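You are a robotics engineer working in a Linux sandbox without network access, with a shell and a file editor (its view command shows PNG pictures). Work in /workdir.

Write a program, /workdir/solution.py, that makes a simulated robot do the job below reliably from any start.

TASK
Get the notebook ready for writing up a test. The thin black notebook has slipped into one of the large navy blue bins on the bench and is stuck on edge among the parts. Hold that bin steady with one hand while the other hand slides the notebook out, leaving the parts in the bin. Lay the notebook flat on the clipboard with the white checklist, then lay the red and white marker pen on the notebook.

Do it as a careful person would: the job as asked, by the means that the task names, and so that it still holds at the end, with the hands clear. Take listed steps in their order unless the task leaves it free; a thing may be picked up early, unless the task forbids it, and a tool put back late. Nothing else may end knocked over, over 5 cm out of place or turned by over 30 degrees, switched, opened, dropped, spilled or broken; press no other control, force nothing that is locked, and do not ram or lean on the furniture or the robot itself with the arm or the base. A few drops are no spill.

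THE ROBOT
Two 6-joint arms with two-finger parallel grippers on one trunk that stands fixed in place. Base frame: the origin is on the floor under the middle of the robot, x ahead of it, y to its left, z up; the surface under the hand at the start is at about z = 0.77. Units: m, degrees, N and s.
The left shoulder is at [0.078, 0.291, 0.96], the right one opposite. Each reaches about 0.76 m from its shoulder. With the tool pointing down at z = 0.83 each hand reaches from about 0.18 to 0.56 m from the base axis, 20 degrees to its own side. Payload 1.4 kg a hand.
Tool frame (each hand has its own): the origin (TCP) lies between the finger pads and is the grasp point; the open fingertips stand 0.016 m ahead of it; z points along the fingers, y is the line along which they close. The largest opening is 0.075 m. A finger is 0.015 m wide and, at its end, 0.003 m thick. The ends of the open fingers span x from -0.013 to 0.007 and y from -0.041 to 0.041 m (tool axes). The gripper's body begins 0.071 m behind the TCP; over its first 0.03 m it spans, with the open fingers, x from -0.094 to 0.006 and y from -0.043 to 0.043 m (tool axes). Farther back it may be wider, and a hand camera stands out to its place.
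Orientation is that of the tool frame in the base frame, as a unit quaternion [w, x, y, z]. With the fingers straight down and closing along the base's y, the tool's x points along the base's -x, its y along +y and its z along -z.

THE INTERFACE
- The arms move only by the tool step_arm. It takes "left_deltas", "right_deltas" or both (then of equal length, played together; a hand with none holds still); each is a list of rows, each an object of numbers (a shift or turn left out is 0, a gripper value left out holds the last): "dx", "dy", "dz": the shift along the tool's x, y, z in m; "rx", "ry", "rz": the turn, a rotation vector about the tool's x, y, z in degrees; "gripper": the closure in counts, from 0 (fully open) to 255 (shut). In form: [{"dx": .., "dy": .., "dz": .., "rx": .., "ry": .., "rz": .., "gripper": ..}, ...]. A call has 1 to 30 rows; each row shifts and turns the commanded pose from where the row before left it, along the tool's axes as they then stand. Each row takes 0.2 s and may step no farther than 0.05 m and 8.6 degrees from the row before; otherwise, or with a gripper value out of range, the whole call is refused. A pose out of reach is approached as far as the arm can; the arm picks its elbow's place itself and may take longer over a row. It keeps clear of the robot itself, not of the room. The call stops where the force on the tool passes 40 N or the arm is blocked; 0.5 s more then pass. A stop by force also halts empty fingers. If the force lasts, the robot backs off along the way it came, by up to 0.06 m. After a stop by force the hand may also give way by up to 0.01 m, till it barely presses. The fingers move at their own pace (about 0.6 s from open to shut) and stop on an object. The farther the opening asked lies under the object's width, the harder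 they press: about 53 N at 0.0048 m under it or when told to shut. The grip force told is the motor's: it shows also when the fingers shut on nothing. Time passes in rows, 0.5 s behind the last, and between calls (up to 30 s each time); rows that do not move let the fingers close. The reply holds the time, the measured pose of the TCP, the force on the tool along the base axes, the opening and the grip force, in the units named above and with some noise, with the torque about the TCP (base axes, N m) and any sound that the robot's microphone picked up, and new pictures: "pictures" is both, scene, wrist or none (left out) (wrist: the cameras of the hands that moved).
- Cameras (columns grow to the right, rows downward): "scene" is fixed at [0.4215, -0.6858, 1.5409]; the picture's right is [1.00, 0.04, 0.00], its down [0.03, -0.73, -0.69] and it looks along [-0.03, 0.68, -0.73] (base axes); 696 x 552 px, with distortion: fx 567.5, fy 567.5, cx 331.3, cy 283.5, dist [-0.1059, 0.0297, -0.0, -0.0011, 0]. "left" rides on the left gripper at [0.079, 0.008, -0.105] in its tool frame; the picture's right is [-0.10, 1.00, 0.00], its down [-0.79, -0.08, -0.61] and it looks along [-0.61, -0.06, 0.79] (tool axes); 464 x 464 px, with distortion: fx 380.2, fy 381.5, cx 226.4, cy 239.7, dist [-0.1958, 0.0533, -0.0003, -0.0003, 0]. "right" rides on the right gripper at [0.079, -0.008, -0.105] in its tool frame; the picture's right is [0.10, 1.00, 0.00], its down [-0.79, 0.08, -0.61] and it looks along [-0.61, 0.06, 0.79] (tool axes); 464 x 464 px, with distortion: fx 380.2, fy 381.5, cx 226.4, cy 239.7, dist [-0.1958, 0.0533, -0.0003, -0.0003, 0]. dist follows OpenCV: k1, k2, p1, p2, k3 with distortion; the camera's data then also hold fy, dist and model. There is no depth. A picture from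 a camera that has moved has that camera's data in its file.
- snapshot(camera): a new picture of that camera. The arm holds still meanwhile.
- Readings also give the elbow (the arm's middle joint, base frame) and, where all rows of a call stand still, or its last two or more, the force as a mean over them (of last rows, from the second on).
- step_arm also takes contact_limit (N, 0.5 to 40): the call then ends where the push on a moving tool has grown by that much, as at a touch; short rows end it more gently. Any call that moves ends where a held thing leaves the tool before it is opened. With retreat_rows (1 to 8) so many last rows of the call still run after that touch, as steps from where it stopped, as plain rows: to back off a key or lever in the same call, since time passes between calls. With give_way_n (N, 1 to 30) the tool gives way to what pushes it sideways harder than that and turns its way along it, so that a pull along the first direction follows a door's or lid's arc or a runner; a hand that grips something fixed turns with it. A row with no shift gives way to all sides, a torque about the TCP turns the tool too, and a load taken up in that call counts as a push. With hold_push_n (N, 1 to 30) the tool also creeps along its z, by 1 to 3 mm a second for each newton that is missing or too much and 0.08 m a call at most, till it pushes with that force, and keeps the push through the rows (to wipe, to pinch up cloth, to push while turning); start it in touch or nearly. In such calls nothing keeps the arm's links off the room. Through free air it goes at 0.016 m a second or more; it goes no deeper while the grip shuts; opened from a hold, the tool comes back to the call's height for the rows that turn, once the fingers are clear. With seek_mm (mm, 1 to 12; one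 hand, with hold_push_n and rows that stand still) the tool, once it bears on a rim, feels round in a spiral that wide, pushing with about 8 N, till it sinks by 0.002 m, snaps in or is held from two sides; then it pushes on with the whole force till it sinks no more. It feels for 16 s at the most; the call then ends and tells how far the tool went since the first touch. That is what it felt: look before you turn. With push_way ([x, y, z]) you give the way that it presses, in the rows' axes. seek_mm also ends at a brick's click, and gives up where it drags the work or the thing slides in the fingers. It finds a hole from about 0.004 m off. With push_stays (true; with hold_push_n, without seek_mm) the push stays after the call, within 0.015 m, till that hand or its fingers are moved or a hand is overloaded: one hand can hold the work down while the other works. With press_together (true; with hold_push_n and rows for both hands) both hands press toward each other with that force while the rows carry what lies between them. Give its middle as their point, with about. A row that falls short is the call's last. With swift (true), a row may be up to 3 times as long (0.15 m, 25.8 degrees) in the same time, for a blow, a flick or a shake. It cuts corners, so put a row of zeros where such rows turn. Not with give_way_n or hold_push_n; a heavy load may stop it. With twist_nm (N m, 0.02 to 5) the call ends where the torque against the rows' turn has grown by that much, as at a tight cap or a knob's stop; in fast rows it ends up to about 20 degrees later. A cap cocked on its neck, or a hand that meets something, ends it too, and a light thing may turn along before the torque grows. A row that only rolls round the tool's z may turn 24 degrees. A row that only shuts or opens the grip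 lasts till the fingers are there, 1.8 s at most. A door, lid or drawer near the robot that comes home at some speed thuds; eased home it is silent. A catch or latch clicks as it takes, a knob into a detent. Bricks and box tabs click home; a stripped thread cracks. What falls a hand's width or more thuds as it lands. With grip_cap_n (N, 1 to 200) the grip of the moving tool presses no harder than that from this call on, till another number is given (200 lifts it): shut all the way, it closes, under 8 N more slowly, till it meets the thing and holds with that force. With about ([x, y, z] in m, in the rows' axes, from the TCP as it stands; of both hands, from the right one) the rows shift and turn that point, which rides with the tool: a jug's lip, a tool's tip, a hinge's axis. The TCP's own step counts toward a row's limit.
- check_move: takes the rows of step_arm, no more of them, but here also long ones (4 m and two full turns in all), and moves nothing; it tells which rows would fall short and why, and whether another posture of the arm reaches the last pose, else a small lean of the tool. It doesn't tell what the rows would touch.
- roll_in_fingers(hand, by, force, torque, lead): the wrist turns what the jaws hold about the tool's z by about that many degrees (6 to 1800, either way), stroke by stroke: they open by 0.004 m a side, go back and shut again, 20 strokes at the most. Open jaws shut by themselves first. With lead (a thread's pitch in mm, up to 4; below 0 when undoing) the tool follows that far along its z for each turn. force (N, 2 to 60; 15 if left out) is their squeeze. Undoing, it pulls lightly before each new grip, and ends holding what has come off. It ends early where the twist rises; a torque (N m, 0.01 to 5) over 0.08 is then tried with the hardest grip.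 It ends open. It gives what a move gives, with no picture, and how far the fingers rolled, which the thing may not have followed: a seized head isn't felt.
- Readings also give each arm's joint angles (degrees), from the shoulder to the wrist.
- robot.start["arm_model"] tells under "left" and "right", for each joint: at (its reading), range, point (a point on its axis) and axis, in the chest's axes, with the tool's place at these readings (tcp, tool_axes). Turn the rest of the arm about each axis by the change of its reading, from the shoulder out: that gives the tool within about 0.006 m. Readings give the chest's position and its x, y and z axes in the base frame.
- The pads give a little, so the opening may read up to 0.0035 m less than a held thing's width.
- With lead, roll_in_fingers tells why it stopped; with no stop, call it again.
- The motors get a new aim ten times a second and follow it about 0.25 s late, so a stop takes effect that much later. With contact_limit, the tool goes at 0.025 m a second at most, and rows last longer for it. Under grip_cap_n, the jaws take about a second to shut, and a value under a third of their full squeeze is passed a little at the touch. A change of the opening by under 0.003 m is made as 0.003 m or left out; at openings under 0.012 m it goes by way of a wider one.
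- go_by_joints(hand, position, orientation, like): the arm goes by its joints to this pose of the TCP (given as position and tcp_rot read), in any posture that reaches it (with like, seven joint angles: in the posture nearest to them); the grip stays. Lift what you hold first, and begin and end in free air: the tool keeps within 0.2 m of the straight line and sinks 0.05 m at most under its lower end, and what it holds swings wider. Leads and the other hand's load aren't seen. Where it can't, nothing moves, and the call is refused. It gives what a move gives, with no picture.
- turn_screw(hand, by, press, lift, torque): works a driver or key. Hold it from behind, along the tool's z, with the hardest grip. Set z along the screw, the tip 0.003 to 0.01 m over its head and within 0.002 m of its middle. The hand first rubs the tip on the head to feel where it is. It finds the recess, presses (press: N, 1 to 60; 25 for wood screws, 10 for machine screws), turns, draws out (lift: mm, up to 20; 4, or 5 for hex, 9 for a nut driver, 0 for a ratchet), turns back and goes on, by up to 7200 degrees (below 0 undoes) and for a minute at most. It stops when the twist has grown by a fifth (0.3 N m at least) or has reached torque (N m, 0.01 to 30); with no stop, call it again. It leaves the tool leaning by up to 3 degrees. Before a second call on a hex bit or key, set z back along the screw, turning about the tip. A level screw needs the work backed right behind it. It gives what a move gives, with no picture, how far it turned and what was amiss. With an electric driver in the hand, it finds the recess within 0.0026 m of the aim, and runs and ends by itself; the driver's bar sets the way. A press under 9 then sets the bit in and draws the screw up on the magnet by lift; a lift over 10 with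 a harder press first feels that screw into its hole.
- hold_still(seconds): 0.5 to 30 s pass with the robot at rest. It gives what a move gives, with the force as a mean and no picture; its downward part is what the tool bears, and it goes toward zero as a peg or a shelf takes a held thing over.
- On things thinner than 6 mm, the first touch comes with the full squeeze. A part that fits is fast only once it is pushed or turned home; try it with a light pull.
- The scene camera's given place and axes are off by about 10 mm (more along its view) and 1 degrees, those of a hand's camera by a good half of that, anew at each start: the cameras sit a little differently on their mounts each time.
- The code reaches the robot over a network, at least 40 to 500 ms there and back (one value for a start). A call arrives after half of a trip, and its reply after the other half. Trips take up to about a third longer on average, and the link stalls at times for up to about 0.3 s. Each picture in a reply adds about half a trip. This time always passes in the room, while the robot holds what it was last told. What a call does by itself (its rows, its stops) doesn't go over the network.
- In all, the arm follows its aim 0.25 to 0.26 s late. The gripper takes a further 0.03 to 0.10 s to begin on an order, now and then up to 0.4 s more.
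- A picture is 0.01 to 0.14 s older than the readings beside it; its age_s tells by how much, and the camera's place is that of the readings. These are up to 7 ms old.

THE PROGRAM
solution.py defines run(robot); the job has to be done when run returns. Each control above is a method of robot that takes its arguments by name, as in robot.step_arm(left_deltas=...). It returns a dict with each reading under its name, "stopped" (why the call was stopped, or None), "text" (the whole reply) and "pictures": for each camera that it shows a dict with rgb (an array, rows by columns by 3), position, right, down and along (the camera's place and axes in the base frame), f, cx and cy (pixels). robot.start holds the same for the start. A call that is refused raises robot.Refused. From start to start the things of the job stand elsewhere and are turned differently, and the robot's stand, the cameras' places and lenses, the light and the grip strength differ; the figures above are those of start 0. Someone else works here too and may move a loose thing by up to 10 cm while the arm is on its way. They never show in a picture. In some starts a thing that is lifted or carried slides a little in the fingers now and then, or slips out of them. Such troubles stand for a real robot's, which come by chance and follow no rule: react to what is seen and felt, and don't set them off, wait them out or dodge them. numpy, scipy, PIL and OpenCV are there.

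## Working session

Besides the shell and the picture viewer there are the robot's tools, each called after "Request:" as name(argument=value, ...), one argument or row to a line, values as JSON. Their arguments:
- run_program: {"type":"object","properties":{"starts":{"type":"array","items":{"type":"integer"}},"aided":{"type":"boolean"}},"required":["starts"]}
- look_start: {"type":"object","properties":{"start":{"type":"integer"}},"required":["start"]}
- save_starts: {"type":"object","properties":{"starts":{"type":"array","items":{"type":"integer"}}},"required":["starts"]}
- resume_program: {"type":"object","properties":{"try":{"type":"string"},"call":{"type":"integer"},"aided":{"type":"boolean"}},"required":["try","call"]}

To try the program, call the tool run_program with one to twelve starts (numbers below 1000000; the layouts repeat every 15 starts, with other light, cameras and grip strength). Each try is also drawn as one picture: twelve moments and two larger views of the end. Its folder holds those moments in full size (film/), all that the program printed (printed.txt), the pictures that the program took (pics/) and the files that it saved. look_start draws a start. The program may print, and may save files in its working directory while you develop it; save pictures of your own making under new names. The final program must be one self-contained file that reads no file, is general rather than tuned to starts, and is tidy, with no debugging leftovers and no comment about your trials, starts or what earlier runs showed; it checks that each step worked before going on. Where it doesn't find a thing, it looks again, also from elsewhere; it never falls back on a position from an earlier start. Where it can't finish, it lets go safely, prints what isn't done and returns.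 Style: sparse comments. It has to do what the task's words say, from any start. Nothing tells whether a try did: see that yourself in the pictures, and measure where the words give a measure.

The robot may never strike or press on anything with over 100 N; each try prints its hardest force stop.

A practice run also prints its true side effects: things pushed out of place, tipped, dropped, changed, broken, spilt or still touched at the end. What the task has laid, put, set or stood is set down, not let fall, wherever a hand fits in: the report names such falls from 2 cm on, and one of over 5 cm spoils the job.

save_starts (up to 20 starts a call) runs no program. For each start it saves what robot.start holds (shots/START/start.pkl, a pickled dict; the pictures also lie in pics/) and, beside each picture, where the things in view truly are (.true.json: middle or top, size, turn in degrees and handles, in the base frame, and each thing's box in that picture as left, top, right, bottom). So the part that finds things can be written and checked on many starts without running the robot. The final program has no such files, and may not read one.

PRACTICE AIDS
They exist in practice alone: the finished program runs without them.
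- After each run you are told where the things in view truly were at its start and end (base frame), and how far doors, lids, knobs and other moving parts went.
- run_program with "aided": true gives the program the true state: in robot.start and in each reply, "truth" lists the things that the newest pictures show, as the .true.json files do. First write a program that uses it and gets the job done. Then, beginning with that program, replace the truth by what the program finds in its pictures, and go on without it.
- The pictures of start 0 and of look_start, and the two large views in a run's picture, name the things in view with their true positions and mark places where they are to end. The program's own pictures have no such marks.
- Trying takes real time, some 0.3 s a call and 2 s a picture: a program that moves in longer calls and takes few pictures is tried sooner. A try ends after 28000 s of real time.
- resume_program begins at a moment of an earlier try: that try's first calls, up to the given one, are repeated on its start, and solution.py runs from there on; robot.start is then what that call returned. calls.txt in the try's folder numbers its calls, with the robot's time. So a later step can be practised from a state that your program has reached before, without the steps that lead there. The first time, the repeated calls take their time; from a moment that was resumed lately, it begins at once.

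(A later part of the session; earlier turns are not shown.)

View /workdir/v/a.png

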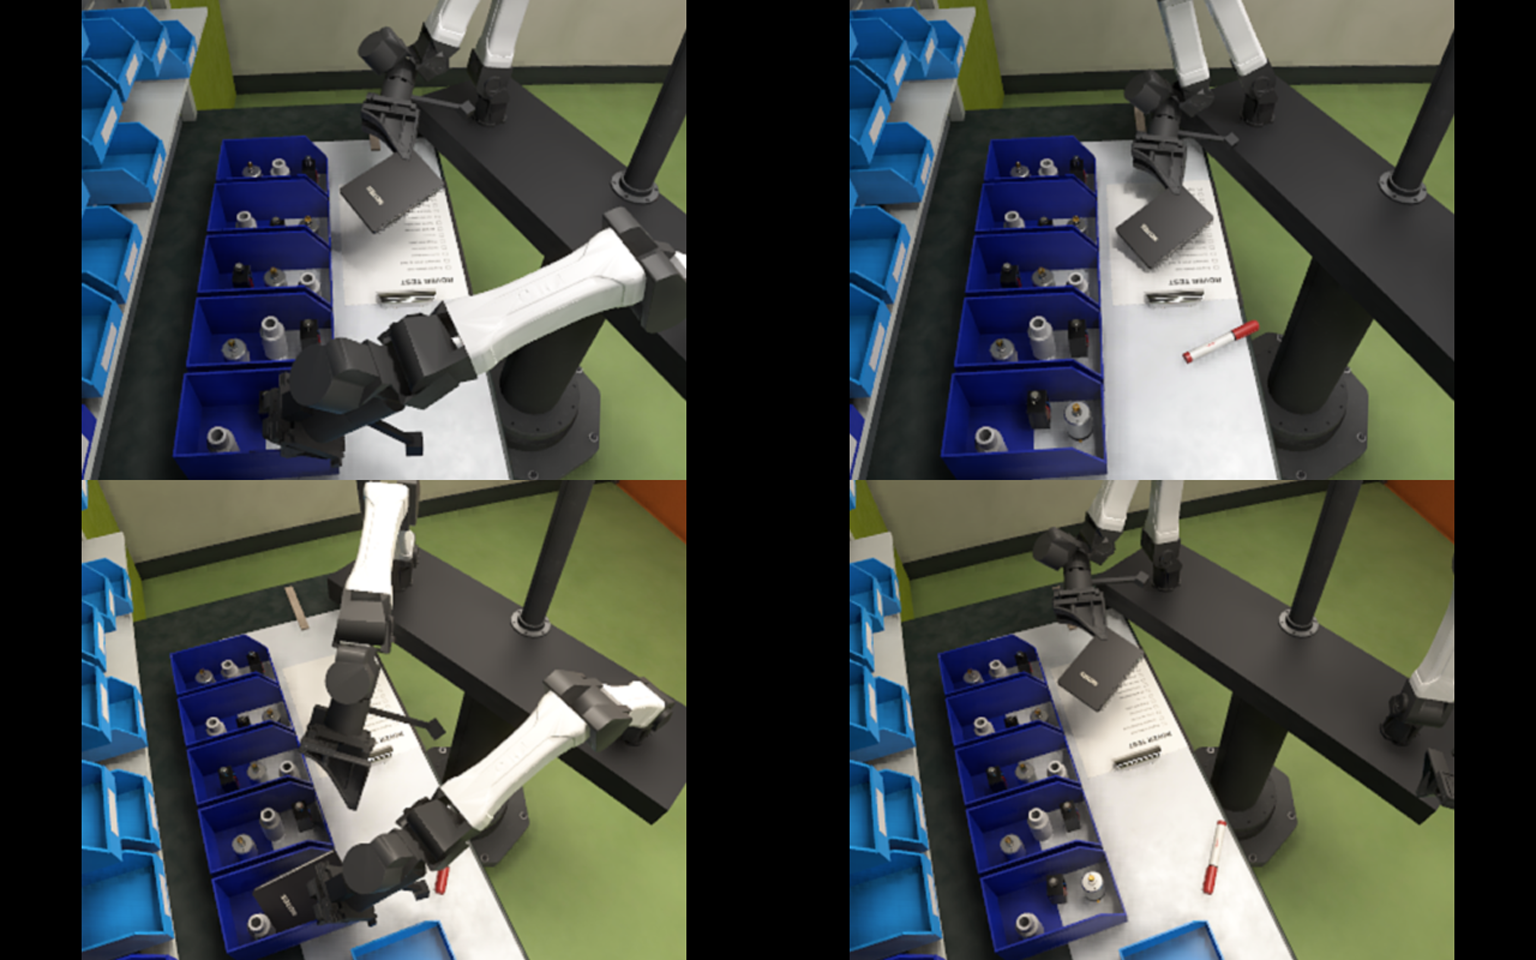

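```bash
cd /workdir && ls && cat build.sh && wc -l src/*.py && cat src/a_base.py src/c_hand.py
```

```text
build.sh
dev
pics
runs
shots
solution.py
src
start0
v
#!/bin/bash
cd /workdir; cat src/[a-y]_*.py > solution.py
if [ "$1" != final ]; then cat dev/wrap.py >> solution.py; echo "VERBOSE = ${1:-1}" >> solution.py; fi
python3 -c "import ast;ast.parse(open('/workdir/solution.py').read())"; wc -l solution.py
  404 src/a_base.py
  198 src/b_find.py
  242 src/c_hand.py
  189 src/d_map.py
  358 src/e_job.py
 1391 total
"""Slides the notebook out of its bin while the other hand holds the bin, lays it on the clipboard and the marker on it.

The bins serve as landmarks: each picture is fitted to their edges, which tells where the camera, and so the hand, truly is.
"""
import copy
import itertools

import cv2
import numpy as np
from scipy.spatial import cKDTree
from scipy.spatial.transform import Rotation

TABLE = 0.77
PAPER = TABLE + 0.0035
BIN_L, BIN_W, BIN_H, BIN_LIP, BIN_SLOPE, BIN_WALL = 0.2, 0.115, 0.1, 0.044, 0.038, 0.003
PART_H = 0.079
BOOK = np.array([0.098, 0.148, 0.011])
MARKER = np.array([0.135, 0.018, 0.018])
OPEN, TIP = 0.075, 0.016
UP = np.array([0.0, 0.0, 1.0])
DEG = np.pi / 180
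NONE, NAVY, WHITE, BLACK, UNKNOWN = range(5)
RANDOM = np.random.default_rng(0)


class Trouble(Exception):
    """A step did not work."""


# ---------------------------------------------------------------- geometry

def unit(v):
    v = np.asarray(v, float)
    return v / np.linalg.norm(v, axis=-1, keepdims=True)


def turn(v):
    return Rotation.from_rotvec(v).as_matrix()


def rotvec(R):
    return Rotation.from_matrix(R).as_rotvec()


def pose(p=(0, 0, 0), R=np.eye(3)):
    T = np.eye(4)
    T[:3, :3], T[:3, 3] = R, p
    return T


def inv(T):
    return pose(-T[:3, :3].T @ T[:3, 3], T[:3, :3].T)


def apply(T, P):
    return np.asarray(P, float) @ T[:3, :3].T + T[:3, 3]


def shifted(T, d):
    return pose(T[:3, 3] + d, T[:3, :3])


def nudge(T, d):
    """T shifted by d[:3] and turned about its own origin by d[3:], both in base axes."""
    return pose(T[:3, 3] + d[:3], turn(d[3:]) @ T[:3, :3])


def offset(T, T0):
    return np.r_[T[:3, 3] - T0[:3, 3], rotvec(T[:3, :3] @ T0[:3, :3].T)]


def lever(r):
    """Maps a nudge at one point to the same nudge at a point r away."""
    return np.block([[np.eye(3), np.cross(np.eye(3), -r)], [np.zeros((3, 3)), np.eye(3)]])


def apart(A, B):
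    return np.linalg.norm(A[:3, 3] - B[:3, 3])


def spread(shift, angle):
    return np.diag(np.r_[np.broadcast_to(shift, 3), np.broadcast_to(angle, 3) * DEG] ** 2)


def direction(heading, pitch=0.0):
    return np.array([np.cos(heading) * np.cos(pitch), np.sin(heading) * np.cos(pitch), -np.sin(pitch)])


def heading_of(v):
    return np.arctan2(v[1], v[0])


def tool_pose(p, z, y):
    z = unit(z)
    y = unit(y - (y @ z) * z)
    return pose(p, np.c_[np.cross(y, z), y, z])


def backed(T, distance):
    return T @ pose((0, 0, -distance))


def flat_pose(x, y, heading, z):
    return pose((x, y, z), turn(heading * UP))


def grid(*axes):
    return np.stack(np.meshgrid(*axes, indexing='ij'), -1).reshape(-1, len(axes))


def box_points(lo, hi, spacing):
    return grid(*[np.linspace(a, b, int(np.ceil((b - a) / spacing)) + 1) for a, b in zip(lo, hi)])


def maximise(score, seeds, sigma, rounds=6, n=500, keep=12):
    """Random search that narrows in on the best seeds."""
    for k in range(rounds + 1):
        values = np.concatenate([score(seeds[i:i + 1000]) for i in range(0, len(seeds), 1000)])
        order = np.argsort(-values)[:keep]
        best, value = seeds[order], values[order[0]]
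        seeds = np.vstack([best, best[RANDOM.integers(len(best), size=n)] + 0.62 ** k * sigma * RANDOM.normal(size=(n, len(sigma)))])
    return best[0], value


# ---------------------------------------------------------------- shapes

class Shape:
    """Flat convex faces, each with a colour, and points along their edges."""

    def __init__(self, faces, spacing):
        self.faces, seen, points, tangents = [], set(), [], []
        for corners, colour in faces:
            f = np.array(corners, float)
            sides = np.roll(f, -1, 0) - f
            normal = np.cross(sides[0], sides[1])
            inward = np.cross(normal, sides)
            self.faces.append((f[0], normal, inward, (f * inward).sum(1), colour))
            for a, side in zip(f, sides):
                key, n = tuple(np.round(2 * a + side, 5)), int(np.linalg.norm(side) / spacing)
                if colour != UNKNOWN and key not in seen:
                    seen.add(key)
                    points += [a + side * (i + 0.5) / n for i in range(n)]
                    tangents += [unit(side)] * n
        self.points, self.tangents = np.array(points), np.array(tangents)


def box_faces(lo, hi, colour):
    return [([np.roll([end[k], (lo, hi)[i][(k + 1) % 3], (lo, hi)[j][(k + 2) % 3]], k)
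              for i, j in ((0, 0), (1, 0), (1, 1), (0, 1))], colour) for k in range(3) for end in (lo, hi)]


def bin_shape():
    """Origin under the middle of the bin, x from its low front to its back."""
    l, w, t, foot = BIN_L / 2, BIN_W / 2, BIN_WALL, 0.003
    side = [(-l, foot), (l, foot), (l, BIN_H), (BIN_SLOPE - l, BIN_H), (-l, BIN_LIP)]
    faces = [([(x, y, z) for x, z in side], NAVY) for y in (-w, t - w, w - t, w)]
    faces += [([(a[0], y, a[1]), (b[0], y, b[1]), (b[0], y + t, b[1]), (a[0], y + t, a[1])], NAVY)
              for y in (-w, w - t) for a, b in (side[2:4], side[3:5])]
    faces += box_faces((-l, -w, foot), (t - l, w, BIN_LIP), NAVY) + box_faces((l - t, -w, foot), (l, w, BIN_H), NAVY)
    faces.append(([(-l, -w, 0.004), (l, -w, 0.004), (l, w, 0.004), (-l, w, 0.004)], UNKNOWN))
    faces.append(([(-l - 5e-4, y, z) for y, z in ((-0.029, 0.008), (0.029, 0.008), (0.029, 0.035), (-0.029, 0.035))], WHITE))
    return Shape(faces, 0.006)


def book_shape():
    x, y, z = BOOK / 2
    pages = z - 0.0008
    return Shape(box_faces((-x, -y, pages), (x, y, z), BLACK) + box_faces((-x, -y, -z), (x, y, -pages), BLACK)
                 + box_faces((-x, -y, -pages), (x, y, pages), WHITE)[:4], 0.006)


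BIN_SHAPE, BOOK_SHAPE = bin_shape(), book_shape()
BOOK_POINTS = box_points(-BOOK / 2, BOOK / 2, 0.015)
BALL = 0.045 * unit(grid(*[[-1, -0.4, 0.4, 1]] * 3))[::3]
# A finger's outline as the hand camera sees it, y counted from its pad.
FINGER = np.array([[-0.0533, 0, -0.05], [-0.016, 0, 0.006], [-0.004, 0, TIP], [0.0037, 0.002, TIP],
                   [0.006, 0.006, -0.0165], [0.006, 0.018, -0.045]])


def hand_parts(width):
    """Points that fill the two fingers, the body, the wrist and the camera, in the tool frame."""
    sections = zip((TIP, 0.006, -0.005, -0.0165, -0.03, -0.045, -0.06), (0.002, 0.003, 0.0045, 0.006, 0.012, 0.018, 0.022))
    finger = np.vstack([box_points((min(-0.004, 0.85 * z - 0.02 * (z < TIP)), 0, z), (0.006, thick, z), 0.008)
                        for z, thick in sections]) + [0, width / 2, 0]
    return [finger, finger * [1, -1, 1], box_points((-0.094, -0.05, -0.1), (0.006, 0.05, -0.068), 0.02),
            box_points((-0.08, -0.033, -0.22), (-0.012, 0.033, -0.1), 0.025),
            box_points((-0.012, -0.014, -0.14), (0.112, 0.014, -0.108), 0.02)]


class Thing:
    """A shape at pose T; cov is how far it may be from there."""

    def __init__(self, shape, T, cov):
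        self.shape, self.T, self.cov = shape, T, cov


def cast(things, origin, rays):
    """Depth and colour of what each ray meets first."""
    depth, colour = np.full(len(rays), 9.0), np.full(len(rays), NONE)
    for thing in things:
        o, d = apply(inv(thing.T), origin), rays @ thing.T[:3, :3]
        for corner, normal, inward, bounds, c in thing.shape.faces:
            t = (corner - o) @ normal / (d @ normal + 1e-15)
            hit = ((o + d * t[:, None]) @ inward.T >= bounds).all(1) & (t > 0) & (t < depth)
            depth[hit], colour[hit] = t[hit], c
    return depth, colour


def bin_clearance(T, P, fill=BIN_H):
    """Rough distance of points from a bin that is filled to this height."""
    x, y, z = np.moveaxis(apply(inv(T), P), -1, 0)
    rise = unit([BIN_H - BIN_LIP, BIN_SLOPE])
    outside = np.maximum(np.abs(x) - BIN_L / 2, np.abs(y) - BIN_W / 2)
    hull = np.max([outside, z - BIN_H, rise[1] * (z - BIN_LIP) - rise[0] * (x + BIN_L / 2)], 0)
    return np.maximum(hull, np.minimum(-outside - BIN_WALL, z - fill))


def book_clearance(T, P):
    return (np.abs(apply(inv(T), P)) - BOOK / 2).max(-1)


# ---------------------------------------------------------------- pictures

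def sample(image, uv):
    shape = uv.shape[:-1]
    flat = np.clip(uv.reshape(-1, 2), -5, 5000).astype(np.float32)
    flat = np.vstack([flat, np.zeros((1024 - len(flat) % 1024, 2), np.float32)]).reshape(-1, 1024, 2)
    out = cv2.remap(image, flat, None, cv2.INTER_LINEAR)
    return out.reshape(-1, *image.shape[2:])[:int(np.prod(shape))].reshape(*shape, *image.shape[2:])


class View:
    """A picture with its camera's pose T, the doubt about it, and the pixels that the robot leaves free."""

    def __init__(self, pic):
        self.T = pose(pic['position'], turn(rotvec(np.c_[pic['right'], pic['down'], pic['along']])))
        self.cov = spread(0.012, 1.2)
        self.f = np.array([pic['f'], pic.get('fy', pic['f'])])
        self.c = np.array([pic['cx'], pic['cy']])
        self.dist = np.array(pic.get('dist', np.zeros(5)), float)
        self.rgb = cv2.GaussianBlur(pic['rgb'].astype(np.float32), (0, 0), 0.7)
        r, g, b = cv2.split(self.rgb)
        self.blue = np.clip((b - g - 0.7 * np.abs(g - r)) / (b + 15) / 0.6, 0, 1)
        self.navy = np.minimum(2 * self.blue, 1)
        self.red = np.clip((r - np.maximum(g, b) - np.abs(g - b)) / (r + 15) / 0.5, 0, 1)
        self.light = np.log(np.minimum(r, g) + 25)
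        self.channels = np.dstack([self.light, self.navy, self.blue])
        self.free = np.zeros(r.shape, np.float32)
        self.free[3:-3, 3:-3] = 1

    def pixel(self, Q):
        z = np.maximum(Q[..., 2], 1e-3)
        x, y = np.clip(Q[..., 0] / z, -1.2, 1.2), np.clip(Q[..., 1] / z, -1.2, 1.2)
        k1, k2, p1, p2, k3 = self.dist
        r2 = x * x + y * y
        k = 1 + r2 * (k1 + r2 * (k2 + r2 * k3))
        return self.c + self.f * np.stack([x * k + 2 * p1 * x * y + p2 * (r2 + 2 * x * x),
                                           y * k + 2 * p2 * x * y + p1 * (r2 + 2 * y * y)], -1)

    def project(self, P):
        return self.pixel(apply(inv(self.T), P))

    def rays(self, uv):
        uv = np.asarray(uv, float)
        q = np.concatenate([(uv - self.c) / self.f, np.ones_like(uv[..., :1])], -1)
        for _ in range(12):
            q[..., :2] += (uv - self.pixel(q)) / self.f
        return unit(q) @ self.T[:3, :3].T

    def on_level(self, uv, z):
        d = self.rays(uv)
        return self.T[:3, 3] + d * (z - self.T[2, 3]) / np.minimum(d[..., 2:], -1e-3)

    def sees(self, P):
        return sample(self.free, self.project(P)) > 0.99

    def block(self, P, margin):
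        Q = apply(inv(self.T), P)
        Q = Q[(Q[:, 2] > 0.02) & (np.abs(Q[:, :2]).max(1) < 1.2 * Q[:, 2])]
        if len(Q):
            hull = cv2.convexHull(self.pixel(Q).astype(np.int32))
            cv2.fillConvexPoly(self.free, hull, 0)
            cv2.polylines(self.free, [hull], True, 0, 2 * margin)

    def normals(self, P, tangents):
        return unit(self.project(P + 1e-3 * tangents) - self.project(P) + 1e-9)[:, ::-1] * [1, -1]

    def slopes(self, P, normals):
        """Pixels along the normals for each metre that the points move."""
        uv = self.project(P)
        return np.stack([((self.project(P + 1e-5 * e) - uv) * normals).sum(1) / 1e-5 for e in np.eye(3)], 1)

    def match(self, P, normals, channel, reach):
        """How far along each normal the picture's edge lies, and whether there is one."""
        steps = np.arange(-reach - 1.5, reach + 1.6, 0.5)
        at = self.project(P)[:, None] + steps[:, None] * normals[:, None]
        profile = sample(self.channels, at)[np.arange(len(P)), :, channel]
        free = sample(self.free, at) > 0.99
        rise = (profile[:, 4:] - profile[:, :-4]) * (free[:, 4:] & free[:, :-4])
        steps, i = steps[2:-2], np.arange(len(P))
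        k = (np.minimum(rise, 0.5 + 0.1 * rise) * np.exp(-0.5 * (steps / reach) ** 2)).argmax(1)
        for _ in range(4):
            k = np.clip(k, 1, len(steps) - 2)
            a, b, c = rise[i, k - 1], rise[i, k], rise[i, k + 1]
            peak, k = steps[k], k + np.argmax([a, b, c], 0) - 1
        return peak + np.clip(0.25 * (a - c) / (a - 2 * b + c - 1e-9), -0.5, 0.5), (b > 0.15) & (b >= a) & (b >= c)


def visible_edges(view, things):
    """Edge points that part two colours: owner, point, and the pixel normal along which which channel rises."""
    owner = np.concatenate([np.full(len(t.shape.points), i) for i, t in enumerate(things)])
    P = np.vstack([apply(t.T, t.shape.points) for t in things])
    D = np.vstack([t.shape.tangents @ t.T[:3, :3].T for t in things])
    keep = view.sees(P) & (np.linalg.norm(np.cross(unit(P - view.T[:3, 3]), D), axis=1) > 0.3)
    owner, P, normals = owner[keep], P[keep], view.normals(P[keep], D[keep])
    uv = view.project(P)
    depth, colour = cast(things, view.T[:3, 3], view.rays(np.vstack([uv + 0.2 * normals, uv - 0.2 * normals])))
    a, b = colour.reshape(2, -1)
    by_navy = (a == NAVY) | (b == NAVY)
    keep = (a != b) & (a != UNKNOWN) & (b != UNKNOWN) & (by_navy | (a == BLACK) | (b == BLACK))
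    keep &= np.abs(depth.reshape(2, -1).min(0) - np.linalg.norm(P - view.T[:3, 3], axis=1)) < 0.004
    normals = normals * np.where(np.where(by_navy, a == NAVY, b == BLACK), 1, -1)[:, None]
    channel = by_navy * np.where((a == BLACK) | (b == BLACK), 2, 1)
    return owner[keep], P[keep], normals[keep], channel[keep]


def robust_step(J, miss, found, reach, info, pull):
    d = np.zeros(J.shape[1])
    for _ in range(5):
        w = found / (1 + ((miss - J @ d) / (0.3 * reach)) ** 2) / 2.0 ** 2
        H = J.T @ (J * w[:, None]) + info
        d = np.linalg.solve(H, J.T @ (w * miss) - info @ pull)
    return d, H


def adjust(views, things, reaches=(8, 6, 4, 3, 2, 2), priors=None):
    """Fits cameras and things together to the pictures' edges; gives the doubt that remains about each."""
    nodes = views + things
    priors = priors or [n.T for n in nodes]
    info = np.zeros((6 * len(nodes), 6 * len(nodes)))
    for i, n in enumerate(nodes):
        info[6 * i:6 * i + 6, 6 * i:6 * i + 6] = np.linalg.inv(n.cov)
    centres = lambda owner: np.array([t.T[:3, 3] for t in things])[owner]
    for reach in reaches:
        rows = []
        for i, view in enumerate(views):
            owner, P, normals, channel = visible_edges(view, things)
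            slope = view.slopes(P, normals)
            J = np.zeros((len(P), len(nodes), 6))
            J[:, i] = -np.hstack([slope, np.cross(P - view.T[:3, 3], slope)])
            J[np.arange(len(P)), len(views) + owner] = np.hstack([slope, np.cross(P - centres(owner), slope)])
            rows.append((J.reshape(len(P), len(info)), *view.match(P, normals, channel, reach)))
        pull = np.concatenate([offset(n.T, T0) for n, T0 in zip(nodes, priors)])
        d, H = robust_step(*map(np.concatenate, zip(*rows)), reach, info, pull)
        for n, step in zip(nodes, d.reshape(-1, 6)):
            n.T = nudge(n.T, step)
    cov = np.linalg.inv(H)
    return [cov[6 * i:6 * i + 6, 6 * i:6 * i + 6] for i in range(len(nodes))]


def agreement(view, things, only=None):
    """The share of the expected edge points that the picture shows, and their number."""
    owner, P, normals, channel = visible_edges(view, things)
    miss, found = view.match(P, normals, channel, 3)
    good = (found & (np.abs(miss) < 2))[slice(None) if only is None else owner == things.index(only)]
    return good.sum() / max(len(good), 1), len(good)


def align(view, things):
    """Moves the camera, within its doubt, until the things' edges roughly fall on the picture's."""
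    _, P, normals, channel = visible_edges(view, things)
    pick = np.linspace(0, len(P) - 1, min(len(P), 250)).astype(int)
    weight = np.hstack([normals * (channel > 0)[:, None], normals * (channel == 0)[:, None]])[pick]
    fields = []
    for image in (view.navy, view.light):
        g = np.dstack(np.gradient(cv2.GaussianBlur(image, (0, 0), 1.5))[::-1])
        fields.append(cv2.GaussianBlur(g / (np.linalg.norm(g, axis=2, keepdims=True) + 0.03) * view.free[..., None], (0, 0), 2.5))
    fields, root = np.dstack(fields).astype(np.float32), np.linalg.cholesky(view.cov)

    def score(x):
        d = x @ root.T
        Q = (P[pick] - view.T[:3, 3] - d[:, None, :3]) @ (turn(d[:, 3:]) @ view.T[:3, :3])
        return (sample(fields, view.pixel(Q)) * weight).sum(2).mean(1) - 0.002 * (x ** 2).sum(1)

    seeds = np.vstack([np.zeros(6), 1.3 * RANDOM.normal(size=(3000, 6))])
    view.T = nudge(view.T, root @ maximise(score, seeds, np.full(6, 0.6))[0])


def fit_mount(view, mount, brightest):
    """The camera's place on the hand, from the outline of the open fingers; None if they do not stand out."""
    outline = [((a + (b - a) * (i + 0.5) / n + [0, OPEN / 2, 0]) * [1, side, 1], unit(b - a) * [side, 1, side])
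               for a, b, n in zip(FINGER, FINGER[1:], (14, 6, 3, 10, 10)) for side in (1, -1) for i in range(n)]
    P, D = map(np.array, zip(*outline))
    view = copy.copy(view)
    view.T, view.channels, view.free = mount, np.dstack([brightest / 100] * 3), np.ones_like(brightest)
    for reach in (45, 30, 20, 12, 6, 4, 2):
        normals = view.normals(P, D)
        slope = view.slopes(P, normals)
        miss, found = view.match(P, normals, 0, reach)
        J = -np.hstack([slope, np.cross(P - view.T[:3, 3], slope)])
        view.T = nudge(view.T, robust_step(J, miss, found, reach, np.linalg.inv(spread(0.005, 0.4)), offset(view.T, mount))[0])
    return view.T if np.mean(found & (np.abs(miss) < 1.5)) > 0.55 else None


# ---------------------------------------------------------------- arms

class Arm:
    JOINTS = [0, 1, 3, 4, 5, 6]
    MASSES = np.array([1.47, 0.98, 0.46, 0.4, 0.7])

    def __init__(self, start, name):
        model, chest = start['arm_model'][name], pose(start['chest position'], np.array(start['chest axes']).T)
        self.home, self.range = (np.array(model[key])[self.JOINTS] * DEG for key in ('at', 'range'))
        self.points = apply(chest, model['point'])[self.JOINTS]
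        self.axes = unit(np.array(model['axis'])[self.JOINTS] @ chest[:3, :3].T)
        self.tool = pose(apply(chest, model['tcp']), turn(rotvec(chest[:3, :3] @ np.array(model['tool_axes']).T)))

    def state(self, q):
        """The tool's pose and Jacobian, and each joint's place and link rotation."""
        T, links = np.eye(4), []
        for R, p in zip(turn(self.axes * (q - self.home)[:, None]), self.points):
            T = T @ pose(p - R @ p, R)
            links.append(T)
        links, T = np.array(links), T @ self.tool
        turns = links[:, :3, :3]
        points, axes = np.einsum('nij,nj->ni', turns, self.points) + links[:, :3, 3], np.einsum('nij,nj->ni', turns, self.axes)
        return T, np.hstack([np.cross(axes, T[:3, 3] - points), axes]).T, points, turns

    def solve(self, goal, q):
        weight = np.repeat([1, 0.2], 3)
        for _ in range(40):
            T, J = self.state(q)[:2]
            miss, J = offset(goal, T) * weight, J * weight[:, None]
            if np.linalg.norm(miss) < 5e-5:
                break
            step = J.T @ np.linalg.solve(J @ J.T + 5e-5 * np.eye(6), miss)
            q = np.clip(q + step * min(1, 0.4 / np.abs(step).max()), *self.range.T)
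        return q, np.linalg.norm(miss)

    def ease(self, q):
        """Degrees left to the nearest joint limit, to a stretched elbow or to a folded wrist."""
        return min((q - self.range[:, 0] - np.array([0, 0, 33, 0, 8, 0]) * DEG).min(), (self.range[:, 1] - q).min()) / DEG

    def error_basis(self, q):
        """Ways in which the true tool may differ from its reading, each at its usual size."""
        T, J, points, turns = self.state(q)
        joints = np.vstack([points, T[:3, 3]])
        centres = (joints[[1, 2, 3, 4, 5]] + joints[[2, 3, 3, 4, 6]]) / 2
        load = np.array([np.cross(self.MASSES[max(j - 1, 0):] @ (centres[max(j - 1, 0):] - points[j]), -9.81 * UP) @ J[3:, j]
                         for j in range(6)])
        columns = [J * np.repeat([0.0094, 0.035], 3), J * load * np.repeat([0.0005, 0.004], 3),
                   J * np.tanh(load / 0.15) * 0.008, J * np.sin(q) * 0.02, J * np.cos(q) * 0.02]
        sizes = [(0.008, 0.01)] + [(0.0015, 0.001)] * 5 + [(0.006, 0.01)]
        for at, R, size in zip(joints, [np.eye(3), *turns], sizes):
            columns.append(lever(T[:3, 3] - at) @ np.kron(np.diag(size), R))
        return np.hstack(columns)


class Hand:
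    """Moves a tool to true poses, learning from its camera how the readings err."""
    PLAY = np.array([0.13, 0.6, 0.35, 0.2, 0.22, 0.25]) * DEG
    LOCAL = np.diag(np.repeat([0.002, 0.006], 3))

    def __init__(self, robot, name):
        self.robot, self.name, self.side = robot, name, 1 if name == 'left' else -1
        self.arm = Arm(robot.start, name)
        self.q = self.arm.home
        self.note(robot.start)
        self.command, self.slack, self.anchor = self.read, np.zeros(6), self.q
        first = View(robot.start['pictures'][name])
        self.mount = self.nominal = inv(self.read) @ first.T
        self.brightest, self.calibrated = first.rgb.mean(2), False
        self.mean = np.zeros(self.basis(self.q).shape[1])
        self.doubt = np.eye(len(self.mean))
        self.load = self.held = None

    def note(self, reply):
        w, x, y, z = reply[self.name + '_tcp_rot']
        self.read = pose(reply[self.name + '_position'], Rotation.from_quat([x, y, z, w]).as_matrix())
        self.q = self.arm.solve(self.read, np.array(reply[self.name + '_joint angles'])[Arm.JOINTS] * DEG)[0]
        self.width = reply[self.name + '_grip_width']

    def nearness(self, q):
        return np.exp(-((q - self.anchor) ** 2).sum() / 0.5)

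    def basis(self, q):
        return np.hstack([self.arm.error_basis(q), self.LOCAL * self.nearness(q)])

    def pose_at(self, q):
        return nudge(self.arm.state(q)[0], self.basis(q) @ self.mean) @ self.nominal @ inv(self.mount)

    @property
    def pose(self):
        return self.pose_at(self.q)

    def joints(self, T, seed=None):
        """Joint angles that put the true tool at T, or None."""
        T = T @ self.mount @ inv(self.nominal)
        facing = heading_of(T[:2, 3] - self.arm.points[0, :2]) * self.arm.axes[0, 2]
        q = np.array([facing, 0.4, 1.3, 0.8, 1.57, 0]) if seed is None else seed
        for limit in (0.03, 0.005, 3e-4):
            q, miss = self.arm.solve(nudge(T, -self.basis(q) @ self.mean), q)
            if miss > limit:
                return None
        return q

    def ease(self, *poses):
        least, q = 90, None
        for T in poses:
            q = self.joints(T, q)
            if q is None:
                return -90
            least = min(least, self.arm.ease(q))
        return least

    def joint_error(self, q):
        J = self.arm.state(q)[1]
        return J.T @ np.linalg.solve(J @ J.T + 2e-4 * np.eye(6), self.basis(q) @ self.mean)

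    def call(self, rows, **options):
        reply = self.robot.step_arm(**{self.name + '_deltas': rows}, **options)
        self.note(reply)
        if reply['stopped'] or 'out of reach' in reply['text']:
            self.command, self.slack = self.read, np.zeros(6)
            raise Trouble(f"the {self.name} arm was stopped: {reply['stopped'] or 'out of reach'}")

    def rows_to(self, T):
        rows = []
        while True:
            step = inv(self.command) @ T
            step = np.r_[step[:3, 3], rotvec(step[:3, :3]) / DEG]
            share = min(1, 0.045 / (np.linalg.norm(step[:3]) + 1e-9), 8 / (np.linalg.norm(step[3:]) + 1e-9))
            rows.append(dict(zip(('dx', 'dy', 'dz', 'rx', 'ry', 'rz'), map(float, share * step))))
            self.command = self.command @ pose(share * step[:3], turn(share * step[3:] * DEG))
            if share == 1:
                return rows

    def follow(self, goal, pace):
        """Goes by the joints to goal, leading each by the lag that friction gives it, and slowly where the error changes."""
        start, travel = self.q, goal - self.q
        lead = np.clip(self.arm.solve(self.command, start)[0] - start - self.PLAY * self.slack, -3 * DEG, 3 * DEG)
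        length = sum(np.abs(self.arm.state(start + s * travel)[1] @ travel) for s in (0.2, 0.5, 0.8)) / 3
        drift = np.abs(self.joint_error(goal) - self.joint_error(start)).max()
        n = int(max(np.linalg.norm(length[:3]) / pace, 0.25 * np.linalg.norm(length[3:]) / pace, drift / (0.5 * DEG))) + 1
        rows = []
        for i in range(1, n + 1):
            self.slack = np.clip(self.slack + travel / n / (0.25 * DEG), -1, 1)
            q = np.clip(start + travel * i / n + lead + self.PLAY * self.slack, *self.arm.range.T)
            rows += self.rows_to(self.arm.state(q)[0])
        for i in range(0, len(rows), 30):
            self.call(rows[i:i + 30])

    def reach(self, T, seed=None):
        q = self.joints(T, seed)
        if q is None:
            raise Trouble(f'the {self.name} hand cannot reach {T[:3, 3].round(3)}')
        return q

    def slide(self, T, stride=0.02, pace=0.008, give=0.012):
        """Goes straight to T, correcting itself after each stride."""
        start = self.pose
        way = offset(T, start)
        n = int(max(np.linalg.norm(way[:3]), 0.12 * np.linalg.norm(way[3:])) / stride) + 1
        for i in range(1, n + 1):
            goal = nudge(start, way * i / n)
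            self.follow(self.reach(goal, self.q), pace)
            if apart(goal, self.pose) > give:
                raise Trouble(f'the {self.name} hand is held up')

    def settle(self, T, tries=4):
        for _ in range(tries):
            miss = offset(T, self.pose)
            if np.linalg.norm(miss[:3]) < 0.0012 and np.linalg.norm(miss[3:]) < 0.8 * DEG:
                break
            self.follow(self.reach(T, self.q), 0.008)

    def open(self, width=OPEN, rows=1):
        steps = np.linspace(self.width, width, rows + 1)[1:]
        self.load = None
        self.call([{'gripper': round(255 * (1 - np.clip(w, 0, OPEN) / OPEN))} for w in steps] + [{}])

    def shut(self, force):
        self.call([{'gripper': 255}, {}, {}], grip_cap_n=force)

    def holds(self):
        """Whether the jaws still stand as far apart as their load is thick."""
        if self.load is not None and abs(self.width - self.load[2]) > 0.006:
            self.load = None
        return self.load is not None

    def load_points(self):
        return np.zeros((0, 3)) if self.load is None else apply(self.held, box_points(-self.load / 2, self.load / 2, 0.015))

    def outline(self, width=None):
        """Points of the hand and of what it holds, in the tool frame."""
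        return np.vstack(hand_parts(self.width if width is None else width) + [self.load_points()])

    def limbs(self, q, T):
        """Points round the forearm and the wrist when the tool is at T."""
        read, _, joints, _ = self.arm.state(q)
        centres = np.vstack([np.linspace(joints[2], joints[3], 5), joints[4]])
        return (apply(T @ inv(read), centres)[:, None] + BALL).reshape(-1, 3)

    def mask_self(self, view):
        finger = np.vstack([FINGER, [[0.006, 0.024, -0.071], [-0.08, 0, -0.071]]]) + [0, self.width / 2, 0]
        tool, margin = view.T @ inv(self.mount), 4 if self.calibrated else 22
        for side in (1, -1):
            view.block(apply(tool, finger * [1, side, 1]), margin)
        slide = view.project(apply(tool, grid([0.007], np.linspace(-0.06, 0.06, 9), [-0.063]))) - [0, margin]
        cv2.fillPoly(view.free, [np.vstack([slide, slide[::-1] + [0, 500]]).astype(np.int32)], 0)

    def mask_in(self, view, margin):
        """Blanks this arm out of another camera's picture."""
        for part in hand_parts(self.width):
            view.block(apply(self.pose, part), margin)
        joints = self.arm.state(self.q)[2]
        for a, b in zip(joints[1:], joints[2:]):
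            view.block(np.vstack([a + 1.2 * BALL, b + 1.2 * BALL]), margin)

    def picture(self):
        """A new view from this hand, placed as well as is known so far."""
        self.call([{}] * 5)
        near = self.nearness(self.q)
        self.mean[-6:] *= near
        self.doubt[-6:] *= near
        self.doubt[:, -6:] *= near
        self.doubt[-6:, -6:] += (1 - near ** 2 + 0.1) * np.eye(6)
        self.anchor = self.q
        view = View(self.robot.snapshot(camera=self.name)['pictures'][self.name])
        if not self.calibrated and self.width > OPEN - 0.001:
            self.brightest = np.maximum(self.brightest, view.rgb.mean(2))
            mount = fit_mount(view, self.nominal, self.brightest)
            self.mount, self.calibrated = (self.nominal, False) if mount is None else (mount, True)
        view.T = self.pose @ self.mount
        view.basis = lever(view.T[:3, 3] - self.read[:3, 3]) @ self.basis(self.q)
        view.cov = view.basis @ self.doubt @ view.basis.T
        self.mask_self(view)
        return view

    def learn(self, view, expected, cov):
        gain = self.doubt @ view.basis.T @ np.linalg.inv(view.cov)
        self.mean += gain @ offset(view.T, expected)
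        self.doubt += gain @ (cov - view.cov) @ gain.T
        view.cov = cov
```

```bash
cd /workdir && cat src/d_map.py
```

```text
# ---------------------------------------------------------------- looking round

class Bench:
    """What is known of the bench, and the looks that keep it up to date."""
    FIRM, SHIFTY, LOOSE = (spread([s, s, 0.0003], [0.1, 0.1, a]) for s, a in ((0.0007, 0.3), (0.004, 2), (0.02, 6)))
    PARKED = np.array([-30, -15, 110, 70, 90, 0]) * DEG

    def __init__(self, robot):
        self.robot = robot
        self.hands = [Hand(robot, 'left'), Hand(robot, 'right')]
        self.bins, self.views, self.box, self.book, self.row = [], [], None, None, None

    def other(self, hand):
        return self.hands[hand is self.hands[0]]

    def nearer(self, point):
        return self.hands[int(point[1] < 0.02)]

    def things(self):
        return self.bins + ([self.book] if self.book else [])

    def room(self, P, fill=BIN_H):
        """Least distance of the points from the bins."""
        return min((bin_clearance(b.T, P, fill).min(initial=1) for b in self.bins), default=1.0)

    def gauge(self, hand, near, floor=0.07):
        """A function of the joints: the arm's distance from the bins, the other arm and a level over the bench."""
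        other, outline, load = self.other(hand), hand.outline()[::2], hand.load_points()
        theirs = cKDTree(np.vstack([apply(other.pose, other.outline()), other.limbs(other.q, other.pose)]))
        fix = inv(hand.arm.state(near)[0]) @ hand.pose_at(near)

        def gap(q):
            T = hand.arm.state(q)[0] @ fix
            P = np.vstack([apply(T, outline), hand.limbs(q, T)])
            gaps = [self.room(P), self.room(apply(T, load) * [1, 1, 0] + TABLE * UP), P[:, 2].min() - TABLE - floor,
                    theirs.query(P, distance_upper_bound=0.06)[0].min() - 0.01]
            gaps += [book_clearance(self.book.T, P).min()] if self.book else []
            return min(gaps + ([0.05 - ((P - self.row[0]) @ self.row[1]).max()] if self.row else []))
        return gap

    def travel(self, hand, goal, pace=0.03, floor=0.07):
        """Goes to these joint angles, with a detour if the direct way passes low or close to anything."""
        gap, s = self.gauge(hand, goal, floor), np.linspace(0, 1, 17)
        length = apart(hand.pose_at(goal), hand.pose)
        need = np.minimum(np.minimum(gap(hand.q) + 0.25 * length * s, gap(goal) + 0.25 * length * (1 - s)), 0.035)

        def score(via):
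            path = np.vstack([np.linspace(hand.q, via, 9), np.linspace(via, goal, 9)[1:]])
            return min(0, min(gap(q) - n for q, n in zip(path, need)) + 0.004) - 0.004 * np.linalg.norm(via - middle)

        middle = via = (hand.q + goal) / 2
        best = score(via)
        for k in range(150):
            if best > -0.004:
                break
            trial = via + (0.06 if k < 40 else 0.15) * RANDOM.normal(size=6)
            value = score(trial) if hand.arm.ease(trial) > min(3, hand.arm.ease(middle)) else -1
            via, best = (trial, value) if value > best else (via, best)
        if best < -0.025:
            raise Trouble(f'the {hand.name} hand has no clear way')
        for q in [goal] if via is middle else [via, goal]:
            hand.follow(q, pace)

    def park(self, hand):
        if np.abs(hand.q - self.PARKED).max() > 8 * DEG:
            self.travel(hand, self.PARKED)

    def register(self, view, expected, new=None):
        """Fits the view to the bins and notes what it shows of them; gives the camera's remaining doubt, or None."""
        known = self.things() + ([new] if new else [])
        things, start = [copy.copy(t) for t in known], view.T
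        if not things or len(visible_edges(view, things)[0]) < (40 if self.bins else 100):
            return None
        if not (new and self.bins):
            align(view, things)
        covs = adjust([view], things, (12, 8, 6, 4, 3, 2, 2), [expected] + [t.T for t in things])
        if any(share < 0.6 or count < 30 for share, count in (agreement(view, things), agreement(view, things, new and things[-1]))):
            view.T = start
            return None
        for thing, fitted, cov in zip(known, things, covs[1:]):
            thing.T = fitted.T
            thing.cov = cov + (spread(0.0015, 1) if thing is self.book else 0.2 * self.FIRM) if self.bins else self.FIRM
        return covs[0]

    def look(self, hand, again=True):
        view = hand.picture()
        self.other(hand).mask_in(view, 12)
        for h in self.hands:
            view.block(apply(h.pose, h.load_points()), 12)
        expected = view.T
        cov = self.register(view, expected)
        for T in find_bins(view) if cov is not None or not self.bins else ():
            new = Thing(BIN_SHAPE, T, self.LOOSE)
            if all(apart(T, b.T) > 0.8 * BIN_W for b in self.bins) and self.register(view, expected, new) is not None:
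                self.bins.append(new)
                cov = self.register(view, expected)
        view.sure = cov is not None
        if view.sure:
            hand.learn(view, expected, cov)
        elif again and self.bins and agreement(view, self.things())[1] >= 40:
            hand.doubt += 0.3 * np.eye(len(hand.doubt))
            return self.look(hand, False)
        return view

    def peer(self, hand, point, pitch, distance, heading=None):
        """Looks at a point with the tool at about this pitch; None if the arm cannot."""
        heading = heading_of(self.row[1]) if heading is None else heading
        for lean, scale in itertools.product((0, 10, 20, 30), (1, 0.85, 1.2)):
            spot = hand.nominal[:3, 3] + scale * distance * np.array([-0.39, 0, 0.92])
            q = hand.joints(tool_pose(point, direction(heading, (pitch - lean) * DEG), direction(heading + np.pi / 2)) @ pose(-spot))
            if q is not None and hand.arm.ease(q) > 4 and hand.pose_at(q)[2, 3] > TABLE + 0.15:
                self.park(self.other(hand))
                if self.gauge(hand, q)(q) > 0.01:
                    self.travel(hand, q)
                    return self.look(hand)

    def scene(self):
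        view = View(self.robot.snapshot(camera='scene')['pictures']['scene'])
        for hand in self.hands:
            hand.mask_in(view, 8)
        return view

    def find_the_row(self):
        for hand in self.hands:
            self.park(hand)
        self.row = find_row(self.scene())
        for hand, swing in itertools.product(self.hands, (30, 60)):
            if not self.row:
                self.park(self.other(hand))
                self.travel(hand, self.PARKED + np.array([swing, 10, -20, 0, 0, 0]) * DEG)
                self.row = find_row(hand.picture())
        if not self.row:
            raise Trouble('no navy bins are in view')

    def row_point(self, depth, place, height):
        middle, away, _ = self.row
        return middle + depth * away + place * np.cross(UP, away) + height * UP

    def map_bins(self):
        """Looks along the row from its middle to both ends, each view overlapping the last."""
        self.bins, self.views, self.box, self.book = [], [], None, None
        self.find_the_row()
        along = np.cross(UP, self.row[1])
        outmost = lambda side: max((side * (b.T[:3, 3] - self.row[0]) @ along for b in self.bins), default=0)

        def adds_bins(place, distance):
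            point, before = self.row_point(-0.06, place, 0.04), len(self.bins)
            self.views.append(self.peer(self.nearer(point), point, 70, distance))
            return len(self.bins) > before

        if not any(adds_bins(place, 0.34) for place in (0, 0.06, -0.06, 0.12, -0.12)):
            raise Trouble('no navy bin could be made out')
        for side in (-1, 1):
            while adds_bins(side * (outmost(side) + 0.08), 0.34) or (
                    outmost(side) < self.row[2] / 2 - BIN_W and adds_bins(side * (outmost(side) + 0.11), 0.4)):
                pass

    def scan(self, finder, near, hand=None):
        """Looks over the strip of bench before the bins, nearest places first, until the finder finds its thing."""
        points = [self.row_point(depth, place, 0) for depth in (-0.2, -0.3) for place in np.arange(-0.4, 0.5, 0.2)]
        for point in sorted(points, key=lambda p: np.linalg.norm(p - near)):
            view = self.peer(hand or self.nearer(point), point, 85, 0.34)
            T = finder(view) if view else None
            if T is not None:
                return T

    def search_bins(self):
        """Finds the bin with the notebook in it and the notebook's pose."""
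        def inspect(box, tries=1):
            rim = apply(box.T, box_points((-0.08, -0.05, 0.08), (0.04, 0.05, 0.08), 0.02))
            views = [v for v in self.views if v and v.sure and v.sees(rim).mean() > 0.6]
            return (*find_book_in(box, views, self.bins, tries), views) if views else (None, 3, views)

        for box in sorted(self.bins, key=lambda b: -inspect(b)[1]):
            inside = apply(box.T, (-0.04, 0, 0.06))
            for swing in (0, 35, -25):
                self.views.append(self.peer(self.nearer(inside), inside, 70, 0.27, heading_of(box.T[:, 0]) + swing * DEG))
                if not swing and inspect(box, 2)[1] < 5:
                    break
            else:
                T, _, views = inspect(box, 3)
                book = Thing(BOOK_SHAPE, T, spread(0.01, 5))
                book.cov = adjust(views, [copy.copy(b) for b in self.bins] + [book])[-1] + spread(0.002, 1.5)
                if np.mean([agreement(v, self.bins + [book], book)[0] for v in views]) > 0.55:
                    self.box, self.book = box, book
                    return True
        return False
```

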